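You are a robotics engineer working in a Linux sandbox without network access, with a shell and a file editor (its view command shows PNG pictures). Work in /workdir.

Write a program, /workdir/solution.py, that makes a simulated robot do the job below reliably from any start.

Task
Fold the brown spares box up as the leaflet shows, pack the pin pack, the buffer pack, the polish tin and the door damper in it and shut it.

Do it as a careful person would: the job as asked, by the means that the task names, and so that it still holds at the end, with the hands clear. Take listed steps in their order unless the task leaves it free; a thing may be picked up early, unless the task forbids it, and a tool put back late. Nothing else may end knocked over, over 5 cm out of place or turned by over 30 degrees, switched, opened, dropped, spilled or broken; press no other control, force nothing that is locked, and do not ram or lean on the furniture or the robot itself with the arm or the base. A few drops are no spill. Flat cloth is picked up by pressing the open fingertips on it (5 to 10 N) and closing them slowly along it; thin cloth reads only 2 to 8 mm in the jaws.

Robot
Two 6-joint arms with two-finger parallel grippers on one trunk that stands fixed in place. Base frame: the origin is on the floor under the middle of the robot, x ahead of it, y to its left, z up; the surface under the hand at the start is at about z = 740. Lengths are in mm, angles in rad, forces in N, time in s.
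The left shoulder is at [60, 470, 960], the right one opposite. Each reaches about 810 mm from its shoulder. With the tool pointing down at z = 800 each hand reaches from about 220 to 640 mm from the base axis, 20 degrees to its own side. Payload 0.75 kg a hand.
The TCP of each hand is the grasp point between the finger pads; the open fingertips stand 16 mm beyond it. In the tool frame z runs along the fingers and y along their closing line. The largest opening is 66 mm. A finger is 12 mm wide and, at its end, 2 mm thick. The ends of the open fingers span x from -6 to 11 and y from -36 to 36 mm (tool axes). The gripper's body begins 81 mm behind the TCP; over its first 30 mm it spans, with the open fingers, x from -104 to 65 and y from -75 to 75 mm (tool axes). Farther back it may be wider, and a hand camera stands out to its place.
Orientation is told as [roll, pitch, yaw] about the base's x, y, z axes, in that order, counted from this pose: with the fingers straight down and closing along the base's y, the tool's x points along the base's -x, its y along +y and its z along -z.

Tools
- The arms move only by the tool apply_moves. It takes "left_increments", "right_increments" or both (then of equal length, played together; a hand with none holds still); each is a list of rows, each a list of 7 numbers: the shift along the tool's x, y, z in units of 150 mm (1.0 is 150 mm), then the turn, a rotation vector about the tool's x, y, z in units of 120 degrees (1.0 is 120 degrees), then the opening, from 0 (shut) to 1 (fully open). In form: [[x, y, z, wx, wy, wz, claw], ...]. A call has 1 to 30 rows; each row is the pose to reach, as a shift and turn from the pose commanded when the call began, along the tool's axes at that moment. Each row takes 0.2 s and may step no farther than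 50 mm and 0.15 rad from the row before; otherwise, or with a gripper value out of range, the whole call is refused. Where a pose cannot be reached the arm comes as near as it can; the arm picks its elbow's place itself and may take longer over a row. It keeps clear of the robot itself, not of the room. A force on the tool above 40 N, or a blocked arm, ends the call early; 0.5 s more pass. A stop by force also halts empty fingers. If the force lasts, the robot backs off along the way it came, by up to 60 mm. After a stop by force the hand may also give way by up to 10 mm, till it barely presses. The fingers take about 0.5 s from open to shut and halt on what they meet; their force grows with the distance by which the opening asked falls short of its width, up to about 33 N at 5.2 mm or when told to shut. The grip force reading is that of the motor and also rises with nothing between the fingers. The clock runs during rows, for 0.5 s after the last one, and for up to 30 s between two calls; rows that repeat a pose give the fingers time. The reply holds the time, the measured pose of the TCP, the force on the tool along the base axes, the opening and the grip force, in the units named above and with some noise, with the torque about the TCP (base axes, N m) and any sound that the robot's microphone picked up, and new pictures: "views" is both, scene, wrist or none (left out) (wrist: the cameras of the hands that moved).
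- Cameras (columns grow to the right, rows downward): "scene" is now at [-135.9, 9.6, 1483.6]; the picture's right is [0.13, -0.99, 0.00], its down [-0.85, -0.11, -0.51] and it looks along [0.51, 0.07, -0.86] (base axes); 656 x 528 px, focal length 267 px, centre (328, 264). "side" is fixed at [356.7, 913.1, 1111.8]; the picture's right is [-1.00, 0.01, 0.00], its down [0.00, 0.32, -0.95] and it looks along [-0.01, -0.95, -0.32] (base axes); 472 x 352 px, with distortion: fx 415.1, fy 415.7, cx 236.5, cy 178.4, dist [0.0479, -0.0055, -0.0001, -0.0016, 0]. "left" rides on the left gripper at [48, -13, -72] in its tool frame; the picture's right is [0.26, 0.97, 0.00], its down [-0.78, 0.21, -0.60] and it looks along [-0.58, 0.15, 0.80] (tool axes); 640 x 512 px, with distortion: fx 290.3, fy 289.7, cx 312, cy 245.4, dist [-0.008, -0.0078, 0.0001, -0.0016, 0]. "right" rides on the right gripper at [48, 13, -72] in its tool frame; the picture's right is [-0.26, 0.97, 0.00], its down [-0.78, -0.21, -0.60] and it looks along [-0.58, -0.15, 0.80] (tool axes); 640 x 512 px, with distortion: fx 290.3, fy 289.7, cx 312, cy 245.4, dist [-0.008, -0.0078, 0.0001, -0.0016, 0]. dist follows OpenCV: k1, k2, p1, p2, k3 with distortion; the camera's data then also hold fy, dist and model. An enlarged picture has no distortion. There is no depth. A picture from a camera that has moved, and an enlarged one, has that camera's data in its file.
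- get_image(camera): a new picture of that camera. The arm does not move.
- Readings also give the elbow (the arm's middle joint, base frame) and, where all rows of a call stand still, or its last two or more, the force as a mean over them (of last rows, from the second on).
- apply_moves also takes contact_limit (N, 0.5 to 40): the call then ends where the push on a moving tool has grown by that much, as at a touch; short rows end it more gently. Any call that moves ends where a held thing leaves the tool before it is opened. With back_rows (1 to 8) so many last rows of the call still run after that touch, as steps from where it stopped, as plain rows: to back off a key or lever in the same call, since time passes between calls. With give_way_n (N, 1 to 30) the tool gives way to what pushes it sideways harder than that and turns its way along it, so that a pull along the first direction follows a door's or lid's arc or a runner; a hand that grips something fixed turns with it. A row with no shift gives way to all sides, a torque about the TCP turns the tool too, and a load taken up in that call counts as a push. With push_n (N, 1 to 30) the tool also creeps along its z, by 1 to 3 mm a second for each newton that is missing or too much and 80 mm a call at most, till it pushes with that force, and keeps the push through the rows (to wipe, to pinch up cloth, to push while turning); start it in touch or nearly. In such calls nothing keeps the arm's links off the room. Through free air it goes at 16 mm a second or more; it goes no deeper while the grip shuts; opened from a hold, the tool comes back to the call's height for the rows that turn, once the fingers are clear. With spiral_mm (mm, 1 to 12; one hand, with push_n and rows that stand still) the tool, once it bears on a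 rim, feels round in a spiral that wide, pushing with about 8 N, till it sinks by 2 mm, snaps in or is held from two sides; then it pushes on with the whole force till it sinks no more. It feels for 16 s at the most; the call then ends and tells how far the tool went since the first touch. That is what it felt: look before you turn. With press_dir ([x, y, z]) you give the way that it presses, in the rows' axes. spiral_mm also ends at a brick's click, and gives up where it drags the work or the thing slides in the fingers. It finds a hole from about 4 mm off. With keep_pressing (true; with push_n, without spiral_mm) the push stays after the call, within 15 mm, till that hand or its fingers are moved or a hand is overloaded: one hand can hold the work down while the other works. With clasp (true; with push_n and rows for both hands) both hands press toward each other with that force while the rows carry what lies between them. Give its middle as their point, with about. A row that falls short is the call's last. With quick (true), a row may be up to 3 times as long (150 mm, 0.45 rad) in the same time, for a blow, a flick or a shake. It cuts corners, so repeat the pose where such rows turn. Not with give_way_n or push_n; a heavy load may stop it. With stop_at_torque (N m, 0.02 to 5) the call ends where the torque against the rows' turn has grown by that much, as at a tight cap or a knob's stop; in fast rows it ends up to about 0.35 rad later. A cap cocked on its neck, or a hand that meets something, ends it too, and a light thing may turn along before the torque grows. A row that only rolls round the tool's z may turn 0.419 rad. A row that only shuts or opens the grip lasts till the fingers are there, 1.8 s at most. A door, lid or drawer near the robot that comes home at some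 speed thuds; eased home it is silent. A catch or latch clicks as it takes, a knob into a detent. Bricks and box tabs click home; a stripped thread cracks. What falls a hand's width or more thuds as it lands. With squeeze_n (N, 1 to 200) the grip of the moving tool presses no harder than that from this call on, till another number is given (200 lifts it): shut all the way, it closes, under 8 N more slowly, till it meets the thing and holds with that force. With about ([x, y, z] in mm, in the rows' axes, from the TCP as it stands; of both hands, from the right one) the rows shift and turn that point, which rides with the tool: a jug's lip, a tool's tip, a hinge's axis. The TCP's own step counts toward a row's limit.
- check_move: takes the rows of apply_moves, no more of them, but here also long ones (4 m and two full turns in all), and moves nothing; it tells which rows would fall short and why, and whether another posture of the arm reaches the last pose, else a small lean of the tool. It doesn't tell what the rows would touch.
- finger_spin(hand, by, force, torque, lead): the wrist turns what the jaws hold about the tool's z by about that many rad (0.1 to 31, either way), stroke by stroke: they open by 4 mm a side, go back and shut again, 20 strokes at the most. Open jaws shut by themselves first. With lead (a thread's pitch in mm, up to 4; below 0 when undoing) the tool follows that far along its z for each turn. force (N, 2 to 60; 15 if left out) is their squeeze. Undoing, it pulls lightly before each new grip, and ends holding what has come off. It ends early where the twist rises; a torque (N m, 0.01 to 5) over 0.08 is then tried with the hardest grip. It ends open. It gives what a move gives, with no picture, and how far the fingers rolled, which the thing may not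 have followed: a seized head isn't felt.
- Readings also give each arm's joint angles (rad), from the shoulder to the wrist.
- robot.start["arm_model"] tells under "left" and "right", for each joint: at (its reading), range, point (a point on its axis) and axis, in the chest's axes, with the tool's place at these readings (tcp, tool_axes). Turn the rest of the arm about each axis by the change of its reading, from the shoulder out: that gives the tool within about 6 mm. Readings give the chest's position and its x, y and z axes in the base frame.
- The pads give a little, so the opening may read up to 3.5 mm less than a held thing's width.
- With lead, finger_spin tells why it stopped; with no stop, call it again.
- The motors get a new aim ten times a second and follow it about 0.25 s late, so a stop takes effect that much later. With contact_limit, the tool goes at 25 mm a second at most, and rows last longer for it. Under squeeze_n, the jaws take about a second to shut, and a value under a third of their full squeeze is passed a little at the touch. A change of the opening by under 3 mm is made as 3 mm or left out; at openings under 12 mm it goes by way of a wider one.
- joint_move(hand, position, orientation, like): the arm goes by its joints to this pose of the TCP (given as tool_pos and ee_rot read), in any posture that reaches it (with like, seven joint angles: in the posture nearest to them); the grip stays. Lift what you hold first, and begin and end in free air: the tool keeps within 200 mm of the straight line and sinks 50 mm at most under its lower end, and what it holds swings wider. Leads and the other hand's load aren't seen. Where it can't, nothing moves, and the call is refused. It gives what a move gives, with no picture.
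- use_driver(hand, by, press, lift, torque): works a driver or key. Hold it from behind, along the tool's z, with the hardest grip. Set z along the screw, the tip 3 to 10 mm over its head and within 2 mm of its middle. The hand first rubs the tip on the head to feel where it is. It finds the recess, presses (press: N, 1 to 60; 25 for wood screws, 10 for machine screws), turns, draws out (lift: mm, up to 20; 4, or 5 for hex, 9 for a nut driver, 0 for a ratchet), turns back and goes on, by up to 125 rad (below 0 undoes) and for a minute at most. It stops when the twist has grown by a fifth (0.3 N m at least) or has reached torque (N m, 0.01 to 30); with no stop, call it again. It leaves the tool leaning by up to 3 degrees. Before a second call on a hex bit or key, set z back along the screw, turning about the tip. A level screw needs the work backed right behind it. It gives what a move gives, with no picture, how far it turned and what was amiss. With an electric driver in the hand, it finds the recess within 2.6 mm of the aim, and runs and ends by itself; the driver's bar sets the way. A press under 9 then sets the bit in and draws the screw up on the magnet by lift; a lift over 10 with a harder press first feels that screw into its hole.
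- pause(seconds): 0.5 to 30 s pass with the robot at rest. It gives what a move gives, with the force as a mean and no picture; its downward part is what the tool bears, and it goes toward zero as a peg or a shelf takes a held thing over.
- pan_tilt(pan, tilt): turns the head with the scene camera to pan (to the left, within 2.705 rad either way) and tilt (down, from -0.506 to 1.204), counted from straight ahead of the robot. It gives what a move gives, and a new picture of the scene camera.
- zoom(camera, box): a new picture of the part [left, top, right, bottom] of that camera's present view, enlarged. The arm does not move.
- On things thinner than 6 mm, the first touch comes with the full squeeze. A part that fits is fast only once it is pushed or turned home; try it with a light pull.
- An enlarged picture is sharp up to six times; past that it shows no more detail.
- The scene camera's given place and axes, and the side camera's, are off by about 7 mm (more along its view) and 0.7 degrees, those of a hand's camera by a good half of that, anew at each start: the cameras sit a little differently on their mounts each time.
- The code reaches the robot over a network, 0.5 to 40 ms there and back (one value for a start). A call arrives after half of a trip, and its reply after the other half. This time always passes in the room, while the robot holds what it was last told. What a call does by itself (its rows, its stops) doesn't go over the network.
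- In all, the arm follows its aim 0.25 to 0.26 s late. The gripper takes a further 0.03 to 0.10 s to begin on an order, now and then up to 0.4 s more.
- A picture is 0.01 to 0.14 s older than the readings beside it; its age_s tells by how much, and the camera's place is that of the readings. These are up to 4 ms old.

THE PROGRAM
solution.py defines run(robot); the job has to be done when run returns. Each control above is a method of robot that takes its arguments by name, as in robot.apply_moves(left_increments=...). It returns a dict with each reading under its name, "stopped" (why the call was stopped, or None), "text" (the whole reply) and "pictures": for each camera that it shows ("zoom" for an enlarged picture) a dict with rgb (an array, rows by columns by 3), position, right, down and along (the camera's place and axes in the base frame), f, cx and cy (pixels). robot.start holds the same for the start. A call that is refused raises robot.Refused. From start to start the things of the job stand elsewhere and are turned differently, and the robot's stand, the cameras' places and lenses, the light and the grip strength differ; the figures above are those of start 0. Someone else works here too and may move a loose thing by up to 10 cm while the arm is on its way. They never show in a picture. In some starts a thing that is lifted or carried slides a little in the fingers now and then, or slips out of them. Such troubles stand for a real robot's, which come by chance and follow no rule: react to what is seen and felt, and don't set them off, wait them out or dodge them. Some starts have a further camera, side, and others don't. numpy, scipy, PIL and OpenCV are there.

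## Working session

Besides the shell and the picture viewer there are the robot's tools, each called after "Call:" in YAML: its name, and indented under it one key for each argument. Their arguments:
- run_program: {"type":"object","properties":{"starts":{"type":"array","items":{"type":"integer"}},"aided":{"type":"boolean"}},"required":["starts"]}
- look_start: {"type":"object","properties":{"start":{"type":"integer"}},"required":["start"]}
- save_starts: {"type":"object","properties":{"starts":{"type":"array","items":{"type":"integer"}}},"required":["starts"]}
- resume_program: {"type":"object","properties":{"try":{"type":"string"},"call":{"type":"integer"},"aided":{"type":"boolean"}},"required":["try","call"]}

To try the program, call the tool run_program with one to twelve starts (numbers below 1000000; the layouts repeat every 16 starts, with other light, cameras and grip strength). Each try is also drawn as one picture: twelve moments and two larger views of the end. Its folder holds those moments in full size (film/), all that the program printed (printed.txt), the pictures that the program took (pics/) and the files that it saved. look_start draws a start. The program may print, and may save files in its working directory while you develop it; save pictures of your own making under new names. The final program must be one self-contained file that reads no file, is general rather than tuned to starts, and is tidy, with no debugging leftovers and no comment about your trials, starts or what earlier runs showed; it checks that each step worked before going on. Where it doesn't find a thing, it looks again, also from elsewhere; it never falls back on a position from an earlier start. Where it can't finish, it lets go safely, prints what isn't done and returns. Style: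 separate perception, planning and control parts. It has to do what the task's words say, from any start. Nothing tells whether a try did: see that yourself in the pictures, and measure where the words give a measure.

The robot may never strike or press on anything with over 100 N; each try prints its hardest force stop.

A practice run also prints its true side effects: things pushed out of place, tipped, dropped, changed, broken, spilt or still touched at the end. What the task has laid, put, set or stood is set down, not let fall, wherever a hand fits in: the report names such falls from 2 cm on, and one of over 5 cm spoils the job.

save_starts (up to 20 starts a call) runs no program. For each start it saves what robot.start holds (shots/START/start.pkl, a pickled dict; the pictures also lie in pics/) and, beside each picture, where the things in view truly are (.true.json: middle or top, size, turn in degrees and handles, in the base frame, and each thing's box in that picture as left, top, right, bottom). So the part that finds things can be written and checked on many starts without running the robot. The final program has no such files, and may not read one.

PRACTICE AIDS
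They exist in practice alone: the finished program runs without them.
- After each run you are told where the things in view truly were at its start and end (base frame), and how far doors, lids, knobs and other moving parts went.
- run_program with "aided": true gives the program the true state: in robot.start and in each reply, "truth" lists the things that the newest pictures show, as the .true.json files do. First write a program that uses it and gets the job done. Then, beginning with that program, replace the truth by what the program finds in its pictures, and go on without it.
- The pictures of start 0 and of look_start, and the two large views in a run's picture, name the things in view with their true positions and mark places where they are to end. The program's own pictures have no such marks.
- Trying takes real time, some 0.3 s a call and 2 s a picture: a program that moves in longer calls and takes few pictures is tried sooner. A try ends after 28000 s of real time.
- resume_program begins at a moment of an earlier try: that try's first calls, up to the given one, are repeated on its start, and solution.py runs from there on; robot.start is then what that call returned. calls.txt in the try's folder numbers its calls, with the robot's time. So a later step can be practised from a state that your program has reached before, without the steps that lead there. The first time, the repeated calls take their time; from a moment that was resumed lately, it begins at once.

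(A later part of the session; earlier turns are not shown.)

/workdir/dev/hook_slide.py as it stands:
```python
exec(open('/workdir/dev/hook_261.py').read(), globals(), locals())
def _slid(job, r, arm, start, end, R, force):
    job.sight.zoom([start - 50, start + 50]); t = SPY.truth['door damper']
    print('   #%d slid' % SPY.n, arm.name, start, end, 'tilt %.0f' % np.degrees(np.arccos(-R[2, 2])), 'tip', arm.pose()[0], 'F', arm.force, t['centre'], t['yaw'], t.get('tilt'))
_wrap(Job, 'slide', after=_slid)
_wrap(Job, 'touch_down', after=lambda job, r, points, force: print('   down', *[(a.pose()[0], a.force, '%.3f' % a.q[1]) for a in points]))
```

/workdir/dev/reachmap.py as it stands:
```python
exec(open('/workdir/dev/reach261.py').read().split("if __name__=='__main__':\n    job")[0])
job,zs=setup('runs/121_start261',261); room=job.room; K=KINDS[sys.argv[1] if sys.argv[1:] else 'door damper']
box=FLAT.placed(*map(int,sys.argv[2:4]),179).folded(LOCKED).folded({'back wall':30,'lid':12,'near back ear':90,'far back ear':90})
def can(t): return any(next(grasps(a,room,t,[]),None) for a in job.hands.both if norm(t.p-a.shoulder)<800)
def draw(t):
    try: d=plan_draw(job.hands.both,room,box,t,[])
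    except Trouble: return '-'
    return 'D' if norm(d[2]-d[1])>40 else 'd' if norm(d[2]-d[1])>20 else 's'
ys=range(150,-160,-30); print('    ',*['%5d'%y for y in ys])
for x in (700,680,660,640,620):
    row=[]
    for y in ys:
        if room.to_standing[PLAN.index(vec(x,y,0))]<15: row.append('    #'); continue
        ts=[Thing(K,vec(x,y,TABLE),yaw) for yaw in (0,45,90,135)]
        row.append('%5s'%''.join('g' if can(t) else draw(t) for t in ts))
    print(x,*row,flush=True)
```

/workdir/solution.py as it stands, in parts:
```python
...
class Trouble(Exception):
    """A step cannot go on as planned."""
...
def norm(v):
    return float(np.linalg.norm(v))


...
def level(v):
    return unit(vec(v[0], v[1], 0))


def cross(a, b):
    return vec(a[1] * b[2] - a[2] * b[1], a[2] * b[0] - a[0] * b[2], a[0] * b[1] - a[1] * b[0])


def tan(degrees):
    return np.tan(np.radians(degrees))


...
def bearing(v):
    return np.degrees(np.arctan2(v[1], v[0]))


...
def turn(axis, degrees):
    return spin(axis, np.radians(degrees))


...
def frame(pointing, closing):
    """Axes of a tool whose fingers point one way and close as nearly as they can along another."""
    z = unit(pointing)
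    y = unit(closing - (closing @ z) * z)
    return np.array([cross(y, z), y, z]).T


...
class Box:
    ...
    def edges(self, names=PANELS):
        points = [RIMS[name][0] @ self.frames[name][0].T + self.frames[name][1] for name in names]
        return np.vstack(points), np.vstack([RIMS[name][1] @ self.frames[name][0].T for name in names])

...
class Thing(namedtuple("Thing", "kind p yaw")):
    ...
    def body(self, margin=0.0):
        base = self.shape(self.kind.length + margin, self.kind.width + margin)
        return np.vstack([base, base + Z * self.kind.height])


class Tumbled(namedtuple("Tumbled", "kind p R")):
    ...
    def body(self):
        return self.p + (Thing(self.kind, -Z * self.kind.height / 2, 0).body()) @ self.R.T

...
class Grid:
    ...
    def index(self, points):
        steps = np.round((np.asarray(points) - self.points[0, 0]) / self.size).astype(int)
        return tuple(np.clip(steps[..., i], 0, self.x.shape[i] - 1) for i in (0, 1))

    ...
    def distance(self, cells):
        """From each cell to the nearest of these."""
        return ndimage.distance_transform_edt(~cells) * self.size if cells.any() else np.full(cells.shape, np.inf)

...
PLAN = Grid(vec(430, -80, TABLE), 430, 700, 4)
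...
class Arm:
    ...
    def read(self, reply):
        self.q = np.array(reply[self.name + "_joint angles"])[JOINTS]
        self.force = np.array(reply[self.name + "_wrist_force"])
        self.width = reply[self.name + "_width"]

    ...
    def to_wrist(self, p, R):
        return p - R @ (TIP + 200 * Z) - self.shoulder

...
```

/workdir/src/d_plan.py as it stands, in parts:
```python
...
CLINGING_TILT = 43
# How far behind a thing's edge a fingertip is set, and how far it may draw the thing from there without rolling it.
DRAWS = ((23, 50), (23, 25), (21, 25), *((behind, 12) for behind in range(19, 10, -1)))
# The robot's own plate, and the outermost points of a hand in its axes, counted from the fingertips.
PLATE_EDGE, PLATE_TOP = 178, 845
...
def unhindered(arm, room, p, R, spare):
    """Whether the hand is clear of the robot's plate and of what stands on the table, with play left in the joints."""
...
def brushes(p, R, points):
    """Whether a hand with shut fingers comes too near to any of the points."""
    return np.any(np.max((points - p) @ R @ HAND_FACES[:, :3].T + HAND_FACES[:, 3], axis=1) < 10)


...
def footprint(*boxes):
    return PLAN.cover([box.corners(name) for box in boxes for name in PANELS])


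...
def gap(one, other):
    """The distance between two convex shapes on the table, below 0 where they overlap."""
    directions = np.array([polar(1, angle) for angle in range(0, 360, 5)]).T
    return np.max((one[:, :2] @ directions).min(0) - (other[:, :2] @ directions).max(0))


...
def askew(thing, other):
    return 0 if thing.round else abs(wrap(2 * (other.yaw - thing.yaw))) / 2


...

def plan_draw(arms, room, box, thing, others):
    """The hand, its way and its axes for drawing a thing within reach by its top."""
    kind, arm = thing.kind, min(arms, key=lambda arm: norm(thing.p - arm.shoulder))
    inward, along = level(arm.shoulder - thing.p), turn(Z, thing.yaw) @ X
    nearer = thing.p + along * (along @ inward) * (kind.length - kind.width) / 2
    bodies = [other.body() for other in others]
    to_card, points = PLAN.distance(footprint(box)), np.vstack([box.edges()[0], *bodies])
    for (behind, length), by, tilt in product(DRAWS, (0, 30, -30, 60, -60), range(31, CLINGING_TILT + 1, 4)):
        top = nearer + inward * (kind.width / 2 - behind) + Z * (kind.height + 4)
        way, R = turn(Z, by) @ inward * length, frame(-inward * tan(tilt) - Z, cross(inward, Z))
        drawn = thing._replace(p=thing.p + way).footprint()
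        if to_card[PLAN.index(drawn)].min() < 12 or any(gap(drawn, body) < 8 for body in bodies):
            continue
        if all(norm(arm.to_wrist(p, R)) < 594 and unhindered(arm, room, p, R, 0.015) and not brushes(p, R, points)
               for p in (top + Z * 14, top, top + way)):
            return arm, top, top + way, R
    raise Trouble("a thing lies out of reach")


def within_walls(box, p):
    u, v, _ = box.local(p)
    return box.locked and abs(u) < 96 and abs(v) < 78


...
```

```bash
cd /workdir && python3 - <<'E'
s=open('src/d_plan.py').read()
a=s.index('def plan_draw'); b=s.index('def within_walls')
s=s[:a]+'''def plan_draw(arms, room, box, thing, others):
    """The hand, its way and its axes for drawing a thing within reach by its top; lengthwise, lest it roll over."""
    kind, arm = thing.kind, min(arms, key=lambda arm: norm(thing.p - arm.shoulder))
    inward, along = level(arm.shoulder - thing.p), turn(Z, thing.yaw) @ X
    edge = thing.p + along * (along @ inward) * (kind.length - kind.width) / 2 + inward * kind.width / 2
    bodies = [other.body() for other in others]
    free = np.minimum(PLAN.distance(footprint(box)), room.to_standing + 10)
    points = np.vstack([box.edges()[0], *bodies])
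    ways = [turn(Z, by) @ inward * length for length, by in product((50, 25), (0, 20, -20, 40, -40, 60, -60))]
    for behind, way, tilt in product(range(23, 10, -1), ways, range(31, CLINGING_TILT + 1, 4)):
        top, R = edge - inward * behind + Z * (kind.height + 4), frame(-inward * tan(tilt) - Z, cross(inward, Z))
        drawn = thing._replace(p=thing.p + way).footprint()
        if (askew(thing, thing._replace(yaw=bearing(way))) > (31 if behind < 23 else 90)
                or free[PLAN.index(drawn)].min() < 12 or any(gap(drawn, body) < 8 for body in bodies)):
            continue
        if all(norm(arm.to_wrist(p, R)) < 594 and unhindered(arm, room, p, R, 0.015) and not brushes(p, R, points)
               for p in (top, top + Z * 14, top + way)):
            return arm, top, top + way, R
    raise Trouble("a thing lies out of reach")


'''+s[b:]
a=s.index("# How far behind a thing's edge"); b=s.index("# The robot's own plate")
s=s[:a]+s[b:]
open('src/d_plan.py','w').write(s)
E
dev/build.sh final; awk 'length>120' solution.py; time python3 dev/reachmap.py 'door damper' 369 37; STATES="261_750.5" HOOK="$(cat dev/hook_slide.py)" dev/build.sh 5
```

```text
2221 solution.py
       150   120    90    60    30     0   -30   -60   -90  -120  -150
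700  gggg  DDDD  ---D     #     #     #     #     #     #     #     #
680  gggg  gggg  DDDD  D--D     #     #     #     #     #     #     #
660  gggg  gggg  gggg  DDDD  ---D  ----  -d--  DDDD  gggg  gggg  gggg
640  gggg  gggg  gggg  gggg  DDDD  ---D  DDDD  gggg  gggg  gggg  gggg
620  gggg  gggg  gggg  gggg  gggg  ddDD  gggg  gggg  gggg  gggg  gggg
2356 solution.py
real	0m10.480s
user	0m10.609s
sys	0m0.044s
```

Call:
resume_program:
  try: "121_start261"
  call: 452
  aided: true

```text
start 261: the program ran to its end; ended at 1339 s after 481 calls; force stops 0; side effects: none; picture: runs/143_start261/film.png
truly, at the start (base frame, mm): brown spares box middle [416.0, -169.0, 741.0], turned -162.0 degrees; pin pack middle [567.0, 215.0, 750.0], turned -64.0 degrees; brown spares box inside top [416.0, -171.0, 743.0], turned -162.0 degrees; buffer pack middle [430.0, 109.0, 749.0], turned -111.0 degrees; polish tin middle [561.0, 129.0, 749.0], turned -4.0 degrees; door damper middle [598.0, 33.0, 748.0], turned -105.0 degrees; brown spares box front wall middle [383.0, -67.0, 741.0], turned to -0.0 degrees (shut 90.0, open 0.0); brown spares box right front ear middle [267.0, -104.0, 741.0], turned to -0.0 degrees (shut 90.0, open 0.0); brown spares box wall top middle [374.0, -39.0, 741.0], turned to -0.0 degrees (shut 90.0, open 0.0); brown spares box inner wall middle [366.0, -12.0, 741.0], turned to -0.0 degrees (shut 90.0, open 0.0); brown spares box right side middle [299.0, -206.0, 741.0], turned to 0.0 degrees (shut 90.0, open 0.0); brown spares box left front ear middle [499.0, -30.0, 741.0], turned to -0.0 degrees (shut 90.0, open 0.0); brown spares box left side middle [532.0, -132.0, 741.0], turned to 0.0 degrees (shut 90.0, open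 0.0); brown spares box back wall middle [448.0, -271.0, 741.0], turned to -0.0 degrees (shut 90.0, open 0.0); brown spares box right back ear middle [332.0, -308.0, 741.0], turned to 0.0 degrees (shut 90.0, open 0.0); brown spares box left back ear middle [564.0, -234.0, 741.0], turned to 0.0 degrees (shut 90.0, open 0.0)
truly, at the end (base frame, mm): brown spares box middle [369.0, 37.0, 741.0], turned 179.0 degrees; pin pack middle [404.0, 60.0, 753.0], turned -91.0 degrees; brown spares box inside top [369.0, 35.0, 743.0], turned 179.0 degrees; buffer pack middle [331.0, 61.0, 752.0], turned -92.0 degrees; polish tin middle [406.0, -5.0, 752.0], turned -64.0 degrees; door damper middle [682.0, 86.0, 748.0], turned -93.0 degrees; brown spares box lid flap middle [365.0, -218.0, 884.0], turned to 1.4 degrees (shut 90.0, open 0.0); brown spares box lid middle [366.0, -146.0, 818.0], turned to 11.5 degrees (shut 90.0, open 0.0); brown spares box right lid wing middle [255.0, -147.0, 821.0], turned to 0.1 degrees (shut 90.0, open 0.0); brown spares box left lid wing middle [478.0, -150.0, 821.0], turned to 0.1 degrees (shut 90.0, open 0.0); brown spares box wall top middle [370.0, 115.0, 793.0], turned to 83.8 degrees (shut 90.0, open 0.0); brown spares box front wall middle [370.0, 119.0, 767.0], turned to 89.5 degrees (shut 90.0, open 0.0); brown spares box inner wall middle [370.0, 111.0, 768.0], turned to 95.3 degrees (shut 90.0, open 0.0)
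truly, parts that move: brown spares box front wall turns from 90 (shut) to 0 (open) degrees: -0 at the start, -0 to 89.5 on the way, 89.5 at the end; brown spares box right front ear turns from 90 (shut) to 0 (open) degrees: -0 at the start, -0 to -0 on the way, -0 at the end; brown spares box wall top turns from 90 (shut) to 0 (open) degrees: -0 at the start, -0 to 83.8 on the way, 83.8 at the end; brown spares box inner wall turns from 90 (shut) to 0 (open) degrees: -0 at the start, -0 to 95.3 on the way, 95.3 at the end; brown spares box right side turns from 90 (shut) to 0 (open) degrees: 0 at the start, 0 to 90 on the way, 90 at the end; brown spares box left front ear turns from 90 (shut) to 0 (open) degrees: -0 at the start, -0 to -0 on the way, -0 at the end; brown spares box left side turns from 90 (shut) to 0 (open) degrees: 0 at the start, 0 to 90 on the way, 90 at the end; brown spares box back wall turns from 90 (shut) to 0 (open) degrees: -0 at the start, -0 to 30.4 on the way, 30.3 at the end
the left hand does not reach the card @ nudge:1747 stance:1103
   #562 inspect door damper [689.6  50.7 759.5] L [ 0.3  0.9 -0.3] T [0.6 0.  0.8] TUMBLED | truth [682.0, 86.0, 748.0] -93.0 0
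   #562 TROUBLE the left hand does not reach the card @ nudge:1747 stance:1103
   #577 inspect door damper [686.4  51.1 763. ] L [ 0.3  0.9 -0.3] T [0.6 0.  0.8] TUMBLED | truth [682.0, 86.0, 748.0] -93.0 0
   #592 inspect door damper [687.   51.4 760.6] L [ 0.2 -1.  -0.1] T [0.7 0.  0.7] TUMBLED | truth [682.0, 86.0, 748.0] -93.0 0
   #607 inspect door damper [692.   51.  756.1] L [ 0.3  0.9 -0.2] T [ 0.6 -0.   0.8] TUMBLED | truth [682.0, 86.0, 748.0] -93.0 0
   #622 inspect door damper [691.6  51.  758.3] L [ 0.2  1.  -0.1] T [0.7 0.  0.8] TUMBLED | truth [682.0, 86.0, 748.0] -93.0 0
   #696 inspect door damper [691.1  51.1 756.9] L [ 0.3  0.9 -0.2] T [ 0.7 -0.   0.8] TUMBLED | truth [682.0, 86.0, 748.0] -93.0 0
   #711 inspect door damper [691.6  51.3 756.6] L [ 0.1 -1.  -0.1] T [ 0.7 -0.   0.8] TUMBLED | truth [682.0, 86.0, 748.0] -93.0 0
   #726 inspect door damper [690.9  50.6 756.9] L [ 0.1 -1.  -0.1] T [ 0.6 -0.   0.8] TUMBLED | truth [682.0, 86.0, 748.0] -93.0 0
   #741 inspect door damper [691.6  50.8 757.8] L [ 0.1  1.  -0.1] T [ 0.7 -0.   0.8] TUMBLED | truth [682.0, 86.0, 748.0] -93.0 0
   #756 inspect door damper [694.5  50.9 752.8] L [ 0.2  1.  -0.2] T [ 0.7 -0.   0.8] TUMBLED | truth [682.0, 86.0, 748.0] -93.0 0
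   #771 inspect door damper [692.5  51.2 756.7] L [ 0.1  1.  -0.1] T [0.6 0.  0.8] TUMBLED | truth [682.0, 86.0, 748.0] -93.0 0
   #797 inspect door damper [684.7  51.1 764.2] L [ 0.2  1.  -0.1] T [0.7 0.  0.8] TUMBLED | truth [682.0, 86.0, 748.0] -93.0 0
   #812 inspect door damper [686.5  51.2 761.3] L [ 0.2 -1.  -0.2] T [ 0.7 -0.   0.8] TUMBLED | truth [682.0, 86.0, 748.0] -93.0 0
   #827 inspect door damper [693.5  51.3 753.7] L [ 0.1  1.  -0.1] T [0.6 0.  0.8] TUMBLED | truth [682.0, 86.0, 748.0] -93.0 0
   #842 inspect door damper [688.6  50.5 758.7] L [ 0.1  1.  -0.1] T [ 0.7 -0.   0.8] TUMBLED | truth [682.0, 86.0, 748.0] -93.0 0
   #857 inspect door damper [691.8  50.7 757.3] L [ 0.1  1.  -0.1] T [0.7 0.  0.8] TUMBLED | truth [682.0, 86.0, 748.0] -93.0 0
   #872 inspect door damper [689.3  50.8 759.6] L [ 0.3  0.9 -0.2] T [-0.7  0.4  0.6] TUMBLED | truth [682.0, 86.0, 748.0] -93.0 0
   #898 inspect door damper [699.   51.  749.5] L [ 0.2  1.  -0.1] T [ 0.6 -0.1  0.8] flat | truth [682.0, 86.0, 748.0] -93.0 0
FAILED 5 too many troubles
```

```bash
cd /workdir && cut -c1-260 runs/143_start261/log.txt | head -24
```

```text
   #422 see (366,40,180) err(-2,3,1) BW 29 li 13 nbe 93 fbe 91
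STEP 5 pack the things call 422 t 781
   down (array([661.2,  49.7, 761.1]), array([ 2.4, -1.5,  8.6]), '1.206')
   #431 slid left [660.4  50.8 761. ] [664.9 100.6 761. ] tilt 43 tip [667.8 103.6 762.7] F [ 6.5 -5.7  3.6] [667.0, 88.0, 748.0] -107.0 0
   #437 carry l door damper (664,103)->(598,320) tilt 38 roll 27
   #465 inspect door damper [692.3  51.1 755.1] L [ 0.1 -1.  -0.1] T [ 0.7 -0.   0.8] TUMBLED | truth [682.0, 86.0, 748.0] -93.0 0
   #465 TROUBLE the left hand does not reach the card @ nudge:1747 stance:1103
   #480 inspect door damper [692.8  51.3 755.2] L [-0.1 -1.   0.1] T [-0.8  0.2  0.6] TUMBLED | truth [682.0, 86.0, 748.0] -93.0 0
   #480 TROUBLE the left hand does not reach the card @ nudge:1747 stance:1103
   #495 inspect door damper [695.8  50.5 750.9] L [ 0.1  1.  -0.1] T [ 0.7 -0.   0.7] flat | truth [682.0, 86.0, 748.0] -93.0 0
   #495 TROUBLE the fingers missed the door damper @ carry:1674 take_hold:1692
   #499 carry l door damper (676,101)->(598,320) tilt 46 roll 24
   #521 inspect door damper [695.4  51.  753.2] L [-0. -1.  0.] T [ 0.6 -0.   0.8] flat | truth [682.0, 86.0, 748.0] -93.0 0
   #521 TROUBLE the door damper has moved @ carry:1670
   #525 carry l door damper (676,101)->(598,320) tilt 46 roll 24
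   #547 inspect door damper [691.   51.3 755.3] L [ 0.1 -1.  -0.1] T [ 0.7 -0.   0.8] TUMBLED | truth [682.0, 86.0, 748.0] -93.0 0
   #547 TROUBLE the left hand does not reach the card @ nudge:1747 stance:1103
   #562 inspect door damper [689.6  50.7 759.5] L [ 0.3  0.9 -0.3] T [0.6 0.  0.8] TUMBLED | truth [682.0, 86.0, 748.0] -93.0 0
   #562 TROUBLE the left hand does not reach the card @ nudge:1747 stance:1103
   #577 inspect door damper [686.4  51.1 763. ] L [ 0.3  0.9 -0.3] T [0.6 0.  0.8] TUMBLED | truth [682.0, 86.0, 748.0] -93.0 0
   #577 TROUBLE the left hand does not reach the card @ nudge:1747 stance:1103
   #592 inspect door damper [687.   51.4 760.6] L [ 0.2 -1.  -0.1] T [0.7 0.  0.7] TUMBLED | truth [682.0, 86.0, 748.0] -93.0 0
   #592 TROUBLE the left hand does not reach the card @ nudge:1747 stance:1103
   #607 inspect door damper [692.   51.  756.1] L [ 0.3  0.9 -0.2] T [ 0.6 -0.   0.8] TUMBLED | truth [682.0, 86.0, 748.0] -93.0 0
```

```bash
cd /workdir && sed -n '/^class Room/,/^class Sight/p' src/b_sight.py; ls runs/143_start261/pics/*.png | sed -n '95,125p' | xargs -n1 basename | tr '\n' ' '
```

```text
class Room:
    """The table top: its near edge, and how far it is from each place to the rim and to what stands on it."""

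    def __init__(self, picture, blank):
        rgb = PLAN.view(picture, picture.colours)
        off_card = PLAN.distance(PLAN.cover([blank.corners(name) for name in PANELS]))
        ratio = np.nan_to_num(rgb / np.nanmedian(rgb[(off_card > 12) & (off_card < 60)], 0))
        light = ratio.mean(2)
        grey = (light > 0.68) & (light < 1.24) & (np.ptp(ratio, axis=2) < 0.17 * light)
        parts = ndimage.label(ndimage.binary_opening(grey, np.ones((5, 5))))[0]
        table = np.isin(parts, parts[(off_card < 20) & (parts > 0)])
        self.edge = np.percentile([PLAN.x[column, 0].min() for column in table.T if column.sum() > 40], 20)
        table |= (off_card < 10) & (PLAN.x >= self.edge)
        parts = ndimage.label(PLAN.cover([PLAN.points[table]]) & (light > 1.24) & (off_card > 4))[0]
        large = np.flatnonzero(np.bincount(parts.ravel())[1:] > 400) + 1
        self.standing = PLAN.cover([PLAN.points[parts == part] for part in large])
        table = ndimage.binary_fill_holes(ndimage.grey_closing(np.uint8(table), size=(25, 25))) & ~self.standing
        self.to_rim, self.to_standing = PLAN.distance(~table), PLAN.distance(self.standing)
        self.searched = np.logical_or.accumulate(table[::-1])[::-1]

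    def depth(self, y):
        """How far out the table is clear."""
        return np.min(PLAN.x[:, 0], where=self.standing[:, PLAN.index((0, y, 0))[1]], initial=PLAN.x.max())


def thing_evidence(picture, grid, colour, others):
    """For each cell, from -1 to 1: how much it looks like a part of a thing of that colour, or of its white label."""
    red, green, blue = cv2.split(grid.view(picture, picture.colours))
    known = np.isfinite(green) & ~grid.cover([picture.cast(other.body(6), grid.z) for other in others])
    if not known.any():
        return np.zeros(known.shape)
    ground = cv2.medianBlur(np.uint8(np.where(known, green, np.median(green[known]))), int(50 / grid.size) * 2 + 1)
    white = (green > 1.2 * ground) & (excess(red, blue) < 0.14)
    masks = {"red": excess(red, green) > 0.2,
             "green": (excess(green, red) > 0.06) & (excess(green, blue) > 0.03),
             "blue": (excess(blue, red) > 0.14) & (excess(blue, green) > 0.06)}

    def close_to(mask):
        return cv2.blur(np.float32(mask), (int(56 / grid.size),) * 2) > 0.02

    if colour == "white":
        part = white
        for label in {"green", "blue"} - {other.kind.colour for other in others}:
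            part = part & ~close_to(masks[label])
    else:
        part = masks[colour] | white & close_to(masks[colour])
        known |= masks[colour]
    return ndimage.grey_closing(2.0 * part - 1, size=int(6 / grid.size) * 2 + 1) * known


def thing_pattern(picture, thing, size):
    """What a thing's top and the ground about it should add to the score, as this camera sees them."""
    kind = thing.kind
    base, top = thing.shape(kind.length - size, kind.width - size), thing.p + Z * kind.height
    grid = Grid(top, 66, 66, size)
    face, body = (grid.cover([picture.cast(np.vstack([base + Z * kind.height, base + Z * low]), top[2])])
                  for low in (kind.height - kind.band, 0))
    around = (grid.distance(body) <= 6) & ~body
    return face / face.sum() - 0.5 * around / around.sum()


def best_match(picture, room, kind, centre, reach, others=()):
    """The likeliest pose of a thing that lies flat within reach of a point, and its score, which is 1.5 at most."""
    thing = Thing(kind, vec(*picture.p[:2], TABLE), 0)
    grid, yaws = Grid(vec(*centre[:2], TABLE + kind.height), *reach, 3), range(0, 180, 15)
    for _ in range(2):
        evidence = thing_evidence(picture, grid, kind.colour, others)
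        behind = picture.cast(grid.points, TABLE)
        over_table = room.searched[PLAN.index(grid.points)] & room.searched[PLAN.index(behind)]
        patterns = {yaw: thing_pattern(picture, thing._replace(yaw=yaw), grid.size)
                    for yaw in ([0] if thing.round else yaws)}
        score, p, yaw = grid.match(np.where(over_table, evidence, np.minimum(evidence, 0)), patterns)
        thing = Thing(kind, vec(*p[:2], TABLE), yaw)
        grid, yaws = Grid(p, 75, 75, 1), range(yaw - 22, yaw + 23, 2)
    return thing, score


def find_things(picture, room, least_white=0.7):
    """Those of the things that the picture shows."""
    found = {}
    for name, kind in KINDS.items():
        thing, score = best_match(picture, room, kind, (430, -80), (330, 640), found.values())
        if score > (least_white if kind.colour == "white" else 0.7):
            found[name] = thing
    return found


def find_again(picture, room, thing, others):
    """The exact pose of a thing that lies about where it is expected, or None."""
    seen, score = best_match(picture, room, thing.kind, thing.p, (60, 60), others)
    twist = 0 if thing.round else wrap(2 * (seen.yaw - thing.yaw)) / 2
    if score > 0.9 and norm(seen.p - thing.p) < 14 and abs(twist) < 14:
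        return seen._replace(yaw=thing.yaw + twist)


def fit_flat(pictures, room, kind, near, others):
    """The pose of a thing near a point, if the pictures agree that it lies flat; or None."""
    matches = [best_match(picture, room, kind, near, (60, 60), others) for picture in pictures]
    good = [thing for thing, score in matches if score > 0.9]
    if len(good) >= 3 and np.ptp([thing.p for thing in good], axis=0).max() < 6:
        return Tumbled(kind, good[0].p + Z * kind.height / 2, turn(Z, good[0].yaw))


def fit_tumbled(pictures, box, kind, near, others):
    """The pose of a thing that lies anyhow near a point, from what it covers in several pictures; or None."""
    grid, views = Grid(near, 120, 120, 2), []
    for picture in pictures:
        evidence = thing_evidence(picture, grid, kind.colour, others)
        walls = grid.cover([picture.cast(box.corners(name), grid.z) for name in PANELS if box.angles[name] > 60])
        views.append((picture, np.where(walls, np.maximum(evidence, -0.3), evidence)))
    coloured = kind._replace(height=kind.band or kind.height)

    def posed(x):
        return Tumbled(coloured, near + x[:3], to_matrix(x[3:]))

    def misfit(x):
        body = posed(x).body()
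        return -sum(evidence[grid.cover([picture.cast(body, grid.z)])].sum() for picture, evidence in views)

    fit = differential_evolution(misfit, [(-50, 50)] * 2 + [(-20, 35)] + [(-1.6, 1.6)] * 3,
                                 popsize=12, maxiter=120, tol=0.003, seed=0, polish=False)
    return posed(fit.x)._replace(kind=kind) if -fit.fun * grid.size ** 2 > 900 else None


class Sight:
746_zoom.png 747_zoom.png 748_zoom.png 751_left.png 767_zoom.png 768_zoom.png 769_zoom.png 772_left.png 773_zoom.png 776_zoom.png 778_zoom.png 779_zoom.png 780_zoom.png 781_zoom.png 784_left.png 787_left.png 790_left.png 793_zoom.png 794_zoom.png 795_zoom.png 796_zoom.png 799_left.png 803_left.png 806_left.png 809_zoom.png 810_zoom.png 811_zoom.png 812_zoom.png 815_left.png 818_left.png 821_left.png 
```

```bash
cd /workdir && wc -l src/*.py && grep -n "^def \|^class \|^    def " src/e_job.py src/d_plan.py src/b_sight.py
```

```text
   275 src/a_model.py
   473 src/b_sight.py
   288 src/c_control.py
   360 src/d_plan.py
   825 src/e_job.py
  2221 total
src/e_job.py:24:class Job:
src/e_job.py:27:    def __init__(self, robot):
src/e_job.py:35:    def steps(self):
src/e_job.py:45:    def persist(self, done, action, *changed, tries=3):
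src/e_job.py:59:    def angle(self, name):
src/e_job.py:64:    def travel(self, aims):
src/e_job.py:68:    def withdraw(self):
src/e_job.py:80:    def park(self, arms):
src/e_job.py:91:    def look(self, *changed):
src/e_job.py:99:    def view_from(self, arm, p, R, w=OPEN):
src/e_job.py:104:    def press(self, arm, point, R, force):
src/e_job.py:111:    def touch_down(self, points, force):
src/e_job.py:119:    def survey(self):
src/e_job.py:129:    def take_bearings(self, pan, tilt):
src/e_job.py:153:    def find(self, wanted=()):
src/e_job.py:173:    def others(self, name):
src/e_job.py:176:    def obstacles(self, name):
src/e_job.py:181:    def hemmed_in(self, name):
src/e_job.py:186:    def packed(self, name):
src/e_job.py:189:    def loose(self):
src/e_job.py:195:    def bring(self, station):
src/e_job.py:216:    def drag(self, goal):
src/e_job.py:233:    def tow(self, goal):
src/e_job.py:252:    def set_aside(self, name, needed):
src/e_job.py:262:    def carry(self, arm, name, take, lay, place):
src/e_job.py:289:    def take_hold(self, arm, name, point, R):
src/e_job.py:298:    def arrive(self, arm):
src/e_job.py:303:    def convey(self, arm, kind, goal, R, depth):
src/e_job.py:316:    def recover(self, name, near):
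src/e_job.py:330:    def inspect(self, name, near):
src/e_job.py:346:    def nudge(self, name, tumbled):
src/e_job.py:355:    def slide(self, arm, start, end, R, force):
src/e_job.py:367:    def lean_on(self, holder, push):
src/e_job.py:371:    def catch_edge(self, arm, holder, cut, length, lean, push):
src/e_job.py:382:    def ease_off(self, arm, holder):
src/e_job.py:386:    def raise_panel(self, arm, holder, cut, angle, length, lean, pushes):
src/e_job.py:410:    def crease(self, name, cut, length, top, seconds, leans=(6, 6)):
src/e_job.py:436:    def fold_sides(self):
src/e_job.py:442:    def fold_side(self, side):
src/e_job.py:450:    def fold_ears(self):
src/e_job.py:455:    def ear_aims(self, arm, side):
src/e_job.py:467:    def fold_ear(self, side, end):
src/e_job.py:491:    def fold_front(self):
src/e_job.py:497:    def lock_front_wall(self):
src/e_job.py:503:    def hold_base(self):
src/e_job.py:510:    def raise_front_wall(self):
src/e_job.py:516:    def roll_front_wall(self):
src/e_job.py:535:    def bend_wall_top(self, cut):
src/e_job.py:546:    def straddle_front_wall(self, cut):
src/e_job.py:556:    def roll_inner_wall(self, way):
src/e_job.py:564:    def pinch_inner_wall(self, cut):
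src/e_job.py:579:    def ease_tabs_in(self):
src/e_job.py:587:    def seat_tabs(self):
src/e_job.py:599:    def fold_back(self):
src/e_job.py:602:    def raise_back_wall(self):
src/e_job.py:617:    def swing_up(self, cut, length, radius, top, rest):
src/e_job.py:631:    def pack(self):
src/e_job.py:648:    def turn_of(self, name):
src/e_job.py:652:    def left_takes(self, name):
src/e_job.py:656:    def pack_one(self, name):
src/e_job.py:669:    def fold_lid(self):
src/e_job.py:676:    def hold_lid(self, u, v, toward, least):
src/e_job.py:692:    def fold_flap(self):
src/e_job.py:698:    def fold_wing(self, side):
src/e_job.py:708:    def lid_angle(self):
src/e_job.py:711:    def is_shut(self):
src/e_job.py:714:    def shut(self):
src/e_job.py:718:    def press_lid(self):
src/e_job.py:725:    def let_go_of_lid(self):
src/e_job.py:732:    def hold_front(self):
src/e_job.py:739:    def shut_lid(self):
src/e_job.py:750:    def flatten_lid(self):
src/e_job.py:762:    def raise_lid(self, cut):
src/e_job.py:776:    def close_lid(self, cut):
src/e_job.py:812:def run(robot):
src/d_plan.py:31:def unhindered(arm, room, p, R, spare):
src/d_plan.py:42:def workable(arm, room, p, R, reach=REACH):
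src/d_plan.py:46:def brushes(p, R, points):
src/d_plan.py:51:def least_tilt(arm, points, axes, least=0):
src/d_plan.py:59:def stance(arm, points, toward, least, across=None):
src/d_plan.py:70:def headroom(box):
src/d_plan.py:74:    def floor(p):
src/d_plan.py:81:def viewpoints(arm, target):
src/d_plan.py:97:def lookouts(arm, room):
src/d_plan.py:105:def station_goal(box, room, station):
src/d_plan.py:116:def between(box, goal, share):
src/d_plan.py:120:def footprint(*boxes):
src/d_plan.py:124:def needed_area(box, goal):
src/d_plan.py:130:def drag_spots(arm, room, box, goal):
src/d_plan.py:146:def plan_drag(arms, room, box, goal):
src/d_plan.py:157:def gap(one, other):
src/d_plan.py:163:def tool_for(thing, pitch, roll=0):
src/d_plan.py:168:def grip_point(thing):
src/d_plan.py:172:def askew(thing, other):
src/d_plan.py:176:def crowding(thing, obstacles):
src/d_plan.py:182:def grasps(arm, room, thing, obstacles):
src/d_plan.py:184:    def cost(option):
src/d_plan.py:196:def plan_carry(arm, room, thing, obstacles, places, steepest):
src/d_plan.py:210:def places_aside(arm, room, thing, others, needed):
src/d_plan.py:222:def carry_way(arm, box, kind, goal, R, depth):
src/d_plan.py:226:    def floor(p):
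src/d_plan.py:229:    def raised(p):
src/d_plan.py:244:def closer_views(arm, room, near):
src/d_plan.py:253:def plan_nudge(room, box, tumbled, obstacles):
src/d_plan.py:260:    def behind(way):
src/d_plan.py:263:    def merit(way):
src/d_plan.py:277:def plan_draw(arms, room, box, thing, others):
src/d_plan.py:298:def within_walls(box, p):
src/d_plan.py:303:def lies_inside(box, thing):
src/d_plan.py:309:def places_inside(box, thing, others):
src/d_plan.py:319:class Section:
src/d_plan.py:322:    def __init__(self, origin, outward, closing):
src/d_plan.py:327:    def axes(self, lean):
src/d_plan.py:330:    def slanted(self, arm, d, lean):
src/d_plan.py:339:    def cornerwise(self):
src/d_plan.py:345:    def aim(self, d, z, lean, w=OPEN, push=(0, 0), finger=1):
src/d_plan.py:351:    def line(self, d):
src/d_plan.py:355:    def place(self, p):
src/d_plan.py:358:    def outer_finger(self, arm):
src/b_sight.py:9:class Picture:
src/b_sight.py:12:    def __init__(self, data, place=None, tint=1):
src/b_sight.py:21:    def robot(self):
src/b_sight.py:29:    def colours(self):
src/b_sight.py:33:    def brown(self):
src/b_sight.py:38:    def slope(self):
src/b_sight.py:42:    def project(self, points):
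src/b_sight.py:51:    def cast(self, points, height):
src/b_sight.py:57:    def sample(layer, pixels):
src/b_sight.py:62:    def normals(self, points, directions):
src/b_sight.py:69:def excess(one, other):
src/b_sight.py:73:class Grid:
src/b_sight.py:76:    def __init__(self, centre, half_x, half_y, size):
src/b_sight.py:82:    def view(self, picture, layer):
src/b_sight.py:85:    def index(self, points):
src/b_sight.py:89:    def cover(self, shapes):
src/b_sight.py:96:    def distance(self, cells):
src/b_sight.py:100:    def match(self, evidence, patterns):
src/b_sight.py:115:def table_tint(pictures):
src/b_sight.py:125:def outline(picture, box):
src/b_sight.py:136:def find_outline(picture, box, reach):
src/b_sight.py:155:def align(picture, box, freedom, reaches, hinges=()):
src/b_sight.py:176:def edge_score(picture, box, names, unexplained):
src/b_sight.py:185:def ear_scorer(picture, box, name, fixed, unexplained):
src/b_sight.py:193:    def score(model):
src/b_sight.py:201:def read_hinges(picture, box, greatest):
src/b_sight.py:216:def shows_card(picture, points):
src/b_sight.py:222:def search_box(picture, box, yaws):
src/b_sight.py:234:def camera_place(picture, box, guess, reaches):
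src/b_sight.py:243:def calibrate(views, blank):
src/b_sight.py:245:    def unpack(x):
src/b_sight.py:248:    def misfit(x):
src/b_sight.py:273:class Room:
src/b_sight.py:276:    def __init__(self, picture, blank):
src/b_sight.py:293:    def depth(self, y):
src/b_sight.py:298:def thing_evidence(picture, grid, colour, others):
src/b_sight.py:310:    def close_to(mask):
src/b_sight.py:323:def thing_pattern(picture, thing, size):
src/b_sight.py:334:def best_match(picture, room, kind, centre, reach, others=()):
src/b_sight.py:350:def find_things(picture, room, least_white=0.7):
src/b_sight.py:360:def find_again(picture, room, thing, others):
src/b_sight.py:368:def fit_flat(pictures, room, kind, near, others):
src/b_sight.py:376:def fit_tumbled(pictures, box, kind, near, others):
src/b_sight.py:385:    def posed(x):
src/b_sight.py:388:    def misfit(x):
src/b_sight.py:397:class Sight:
src/b_sight.py:402:    def __init__(self, hands):
src/b_sight.py:407:    def balance(self, camera, pictures):
src/b_sight.py:413:    def turn_head(self, pan, tilt):
src/b_sight.py:418:    def register(self, blank, seen):
src/b_sight.py:425:    def zoom(self, points):
src/b_sight.py:432:    def table(self):
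src/b_sight.py:435:    def close_up(self, box, names=PANELS, margin=25):
src/b_sight.py:439:    def snapshot(self, arm, tint=1):
src/b_sight.py:442:    def from_hand(self, arm):
src/b_sight.py:447:    def search(self, box):
src/b_sight.py:452:    def follow(self, box, *changed):
src/b_sight.py:468:    def confirm(self, box, hinges=(), within=8):
```

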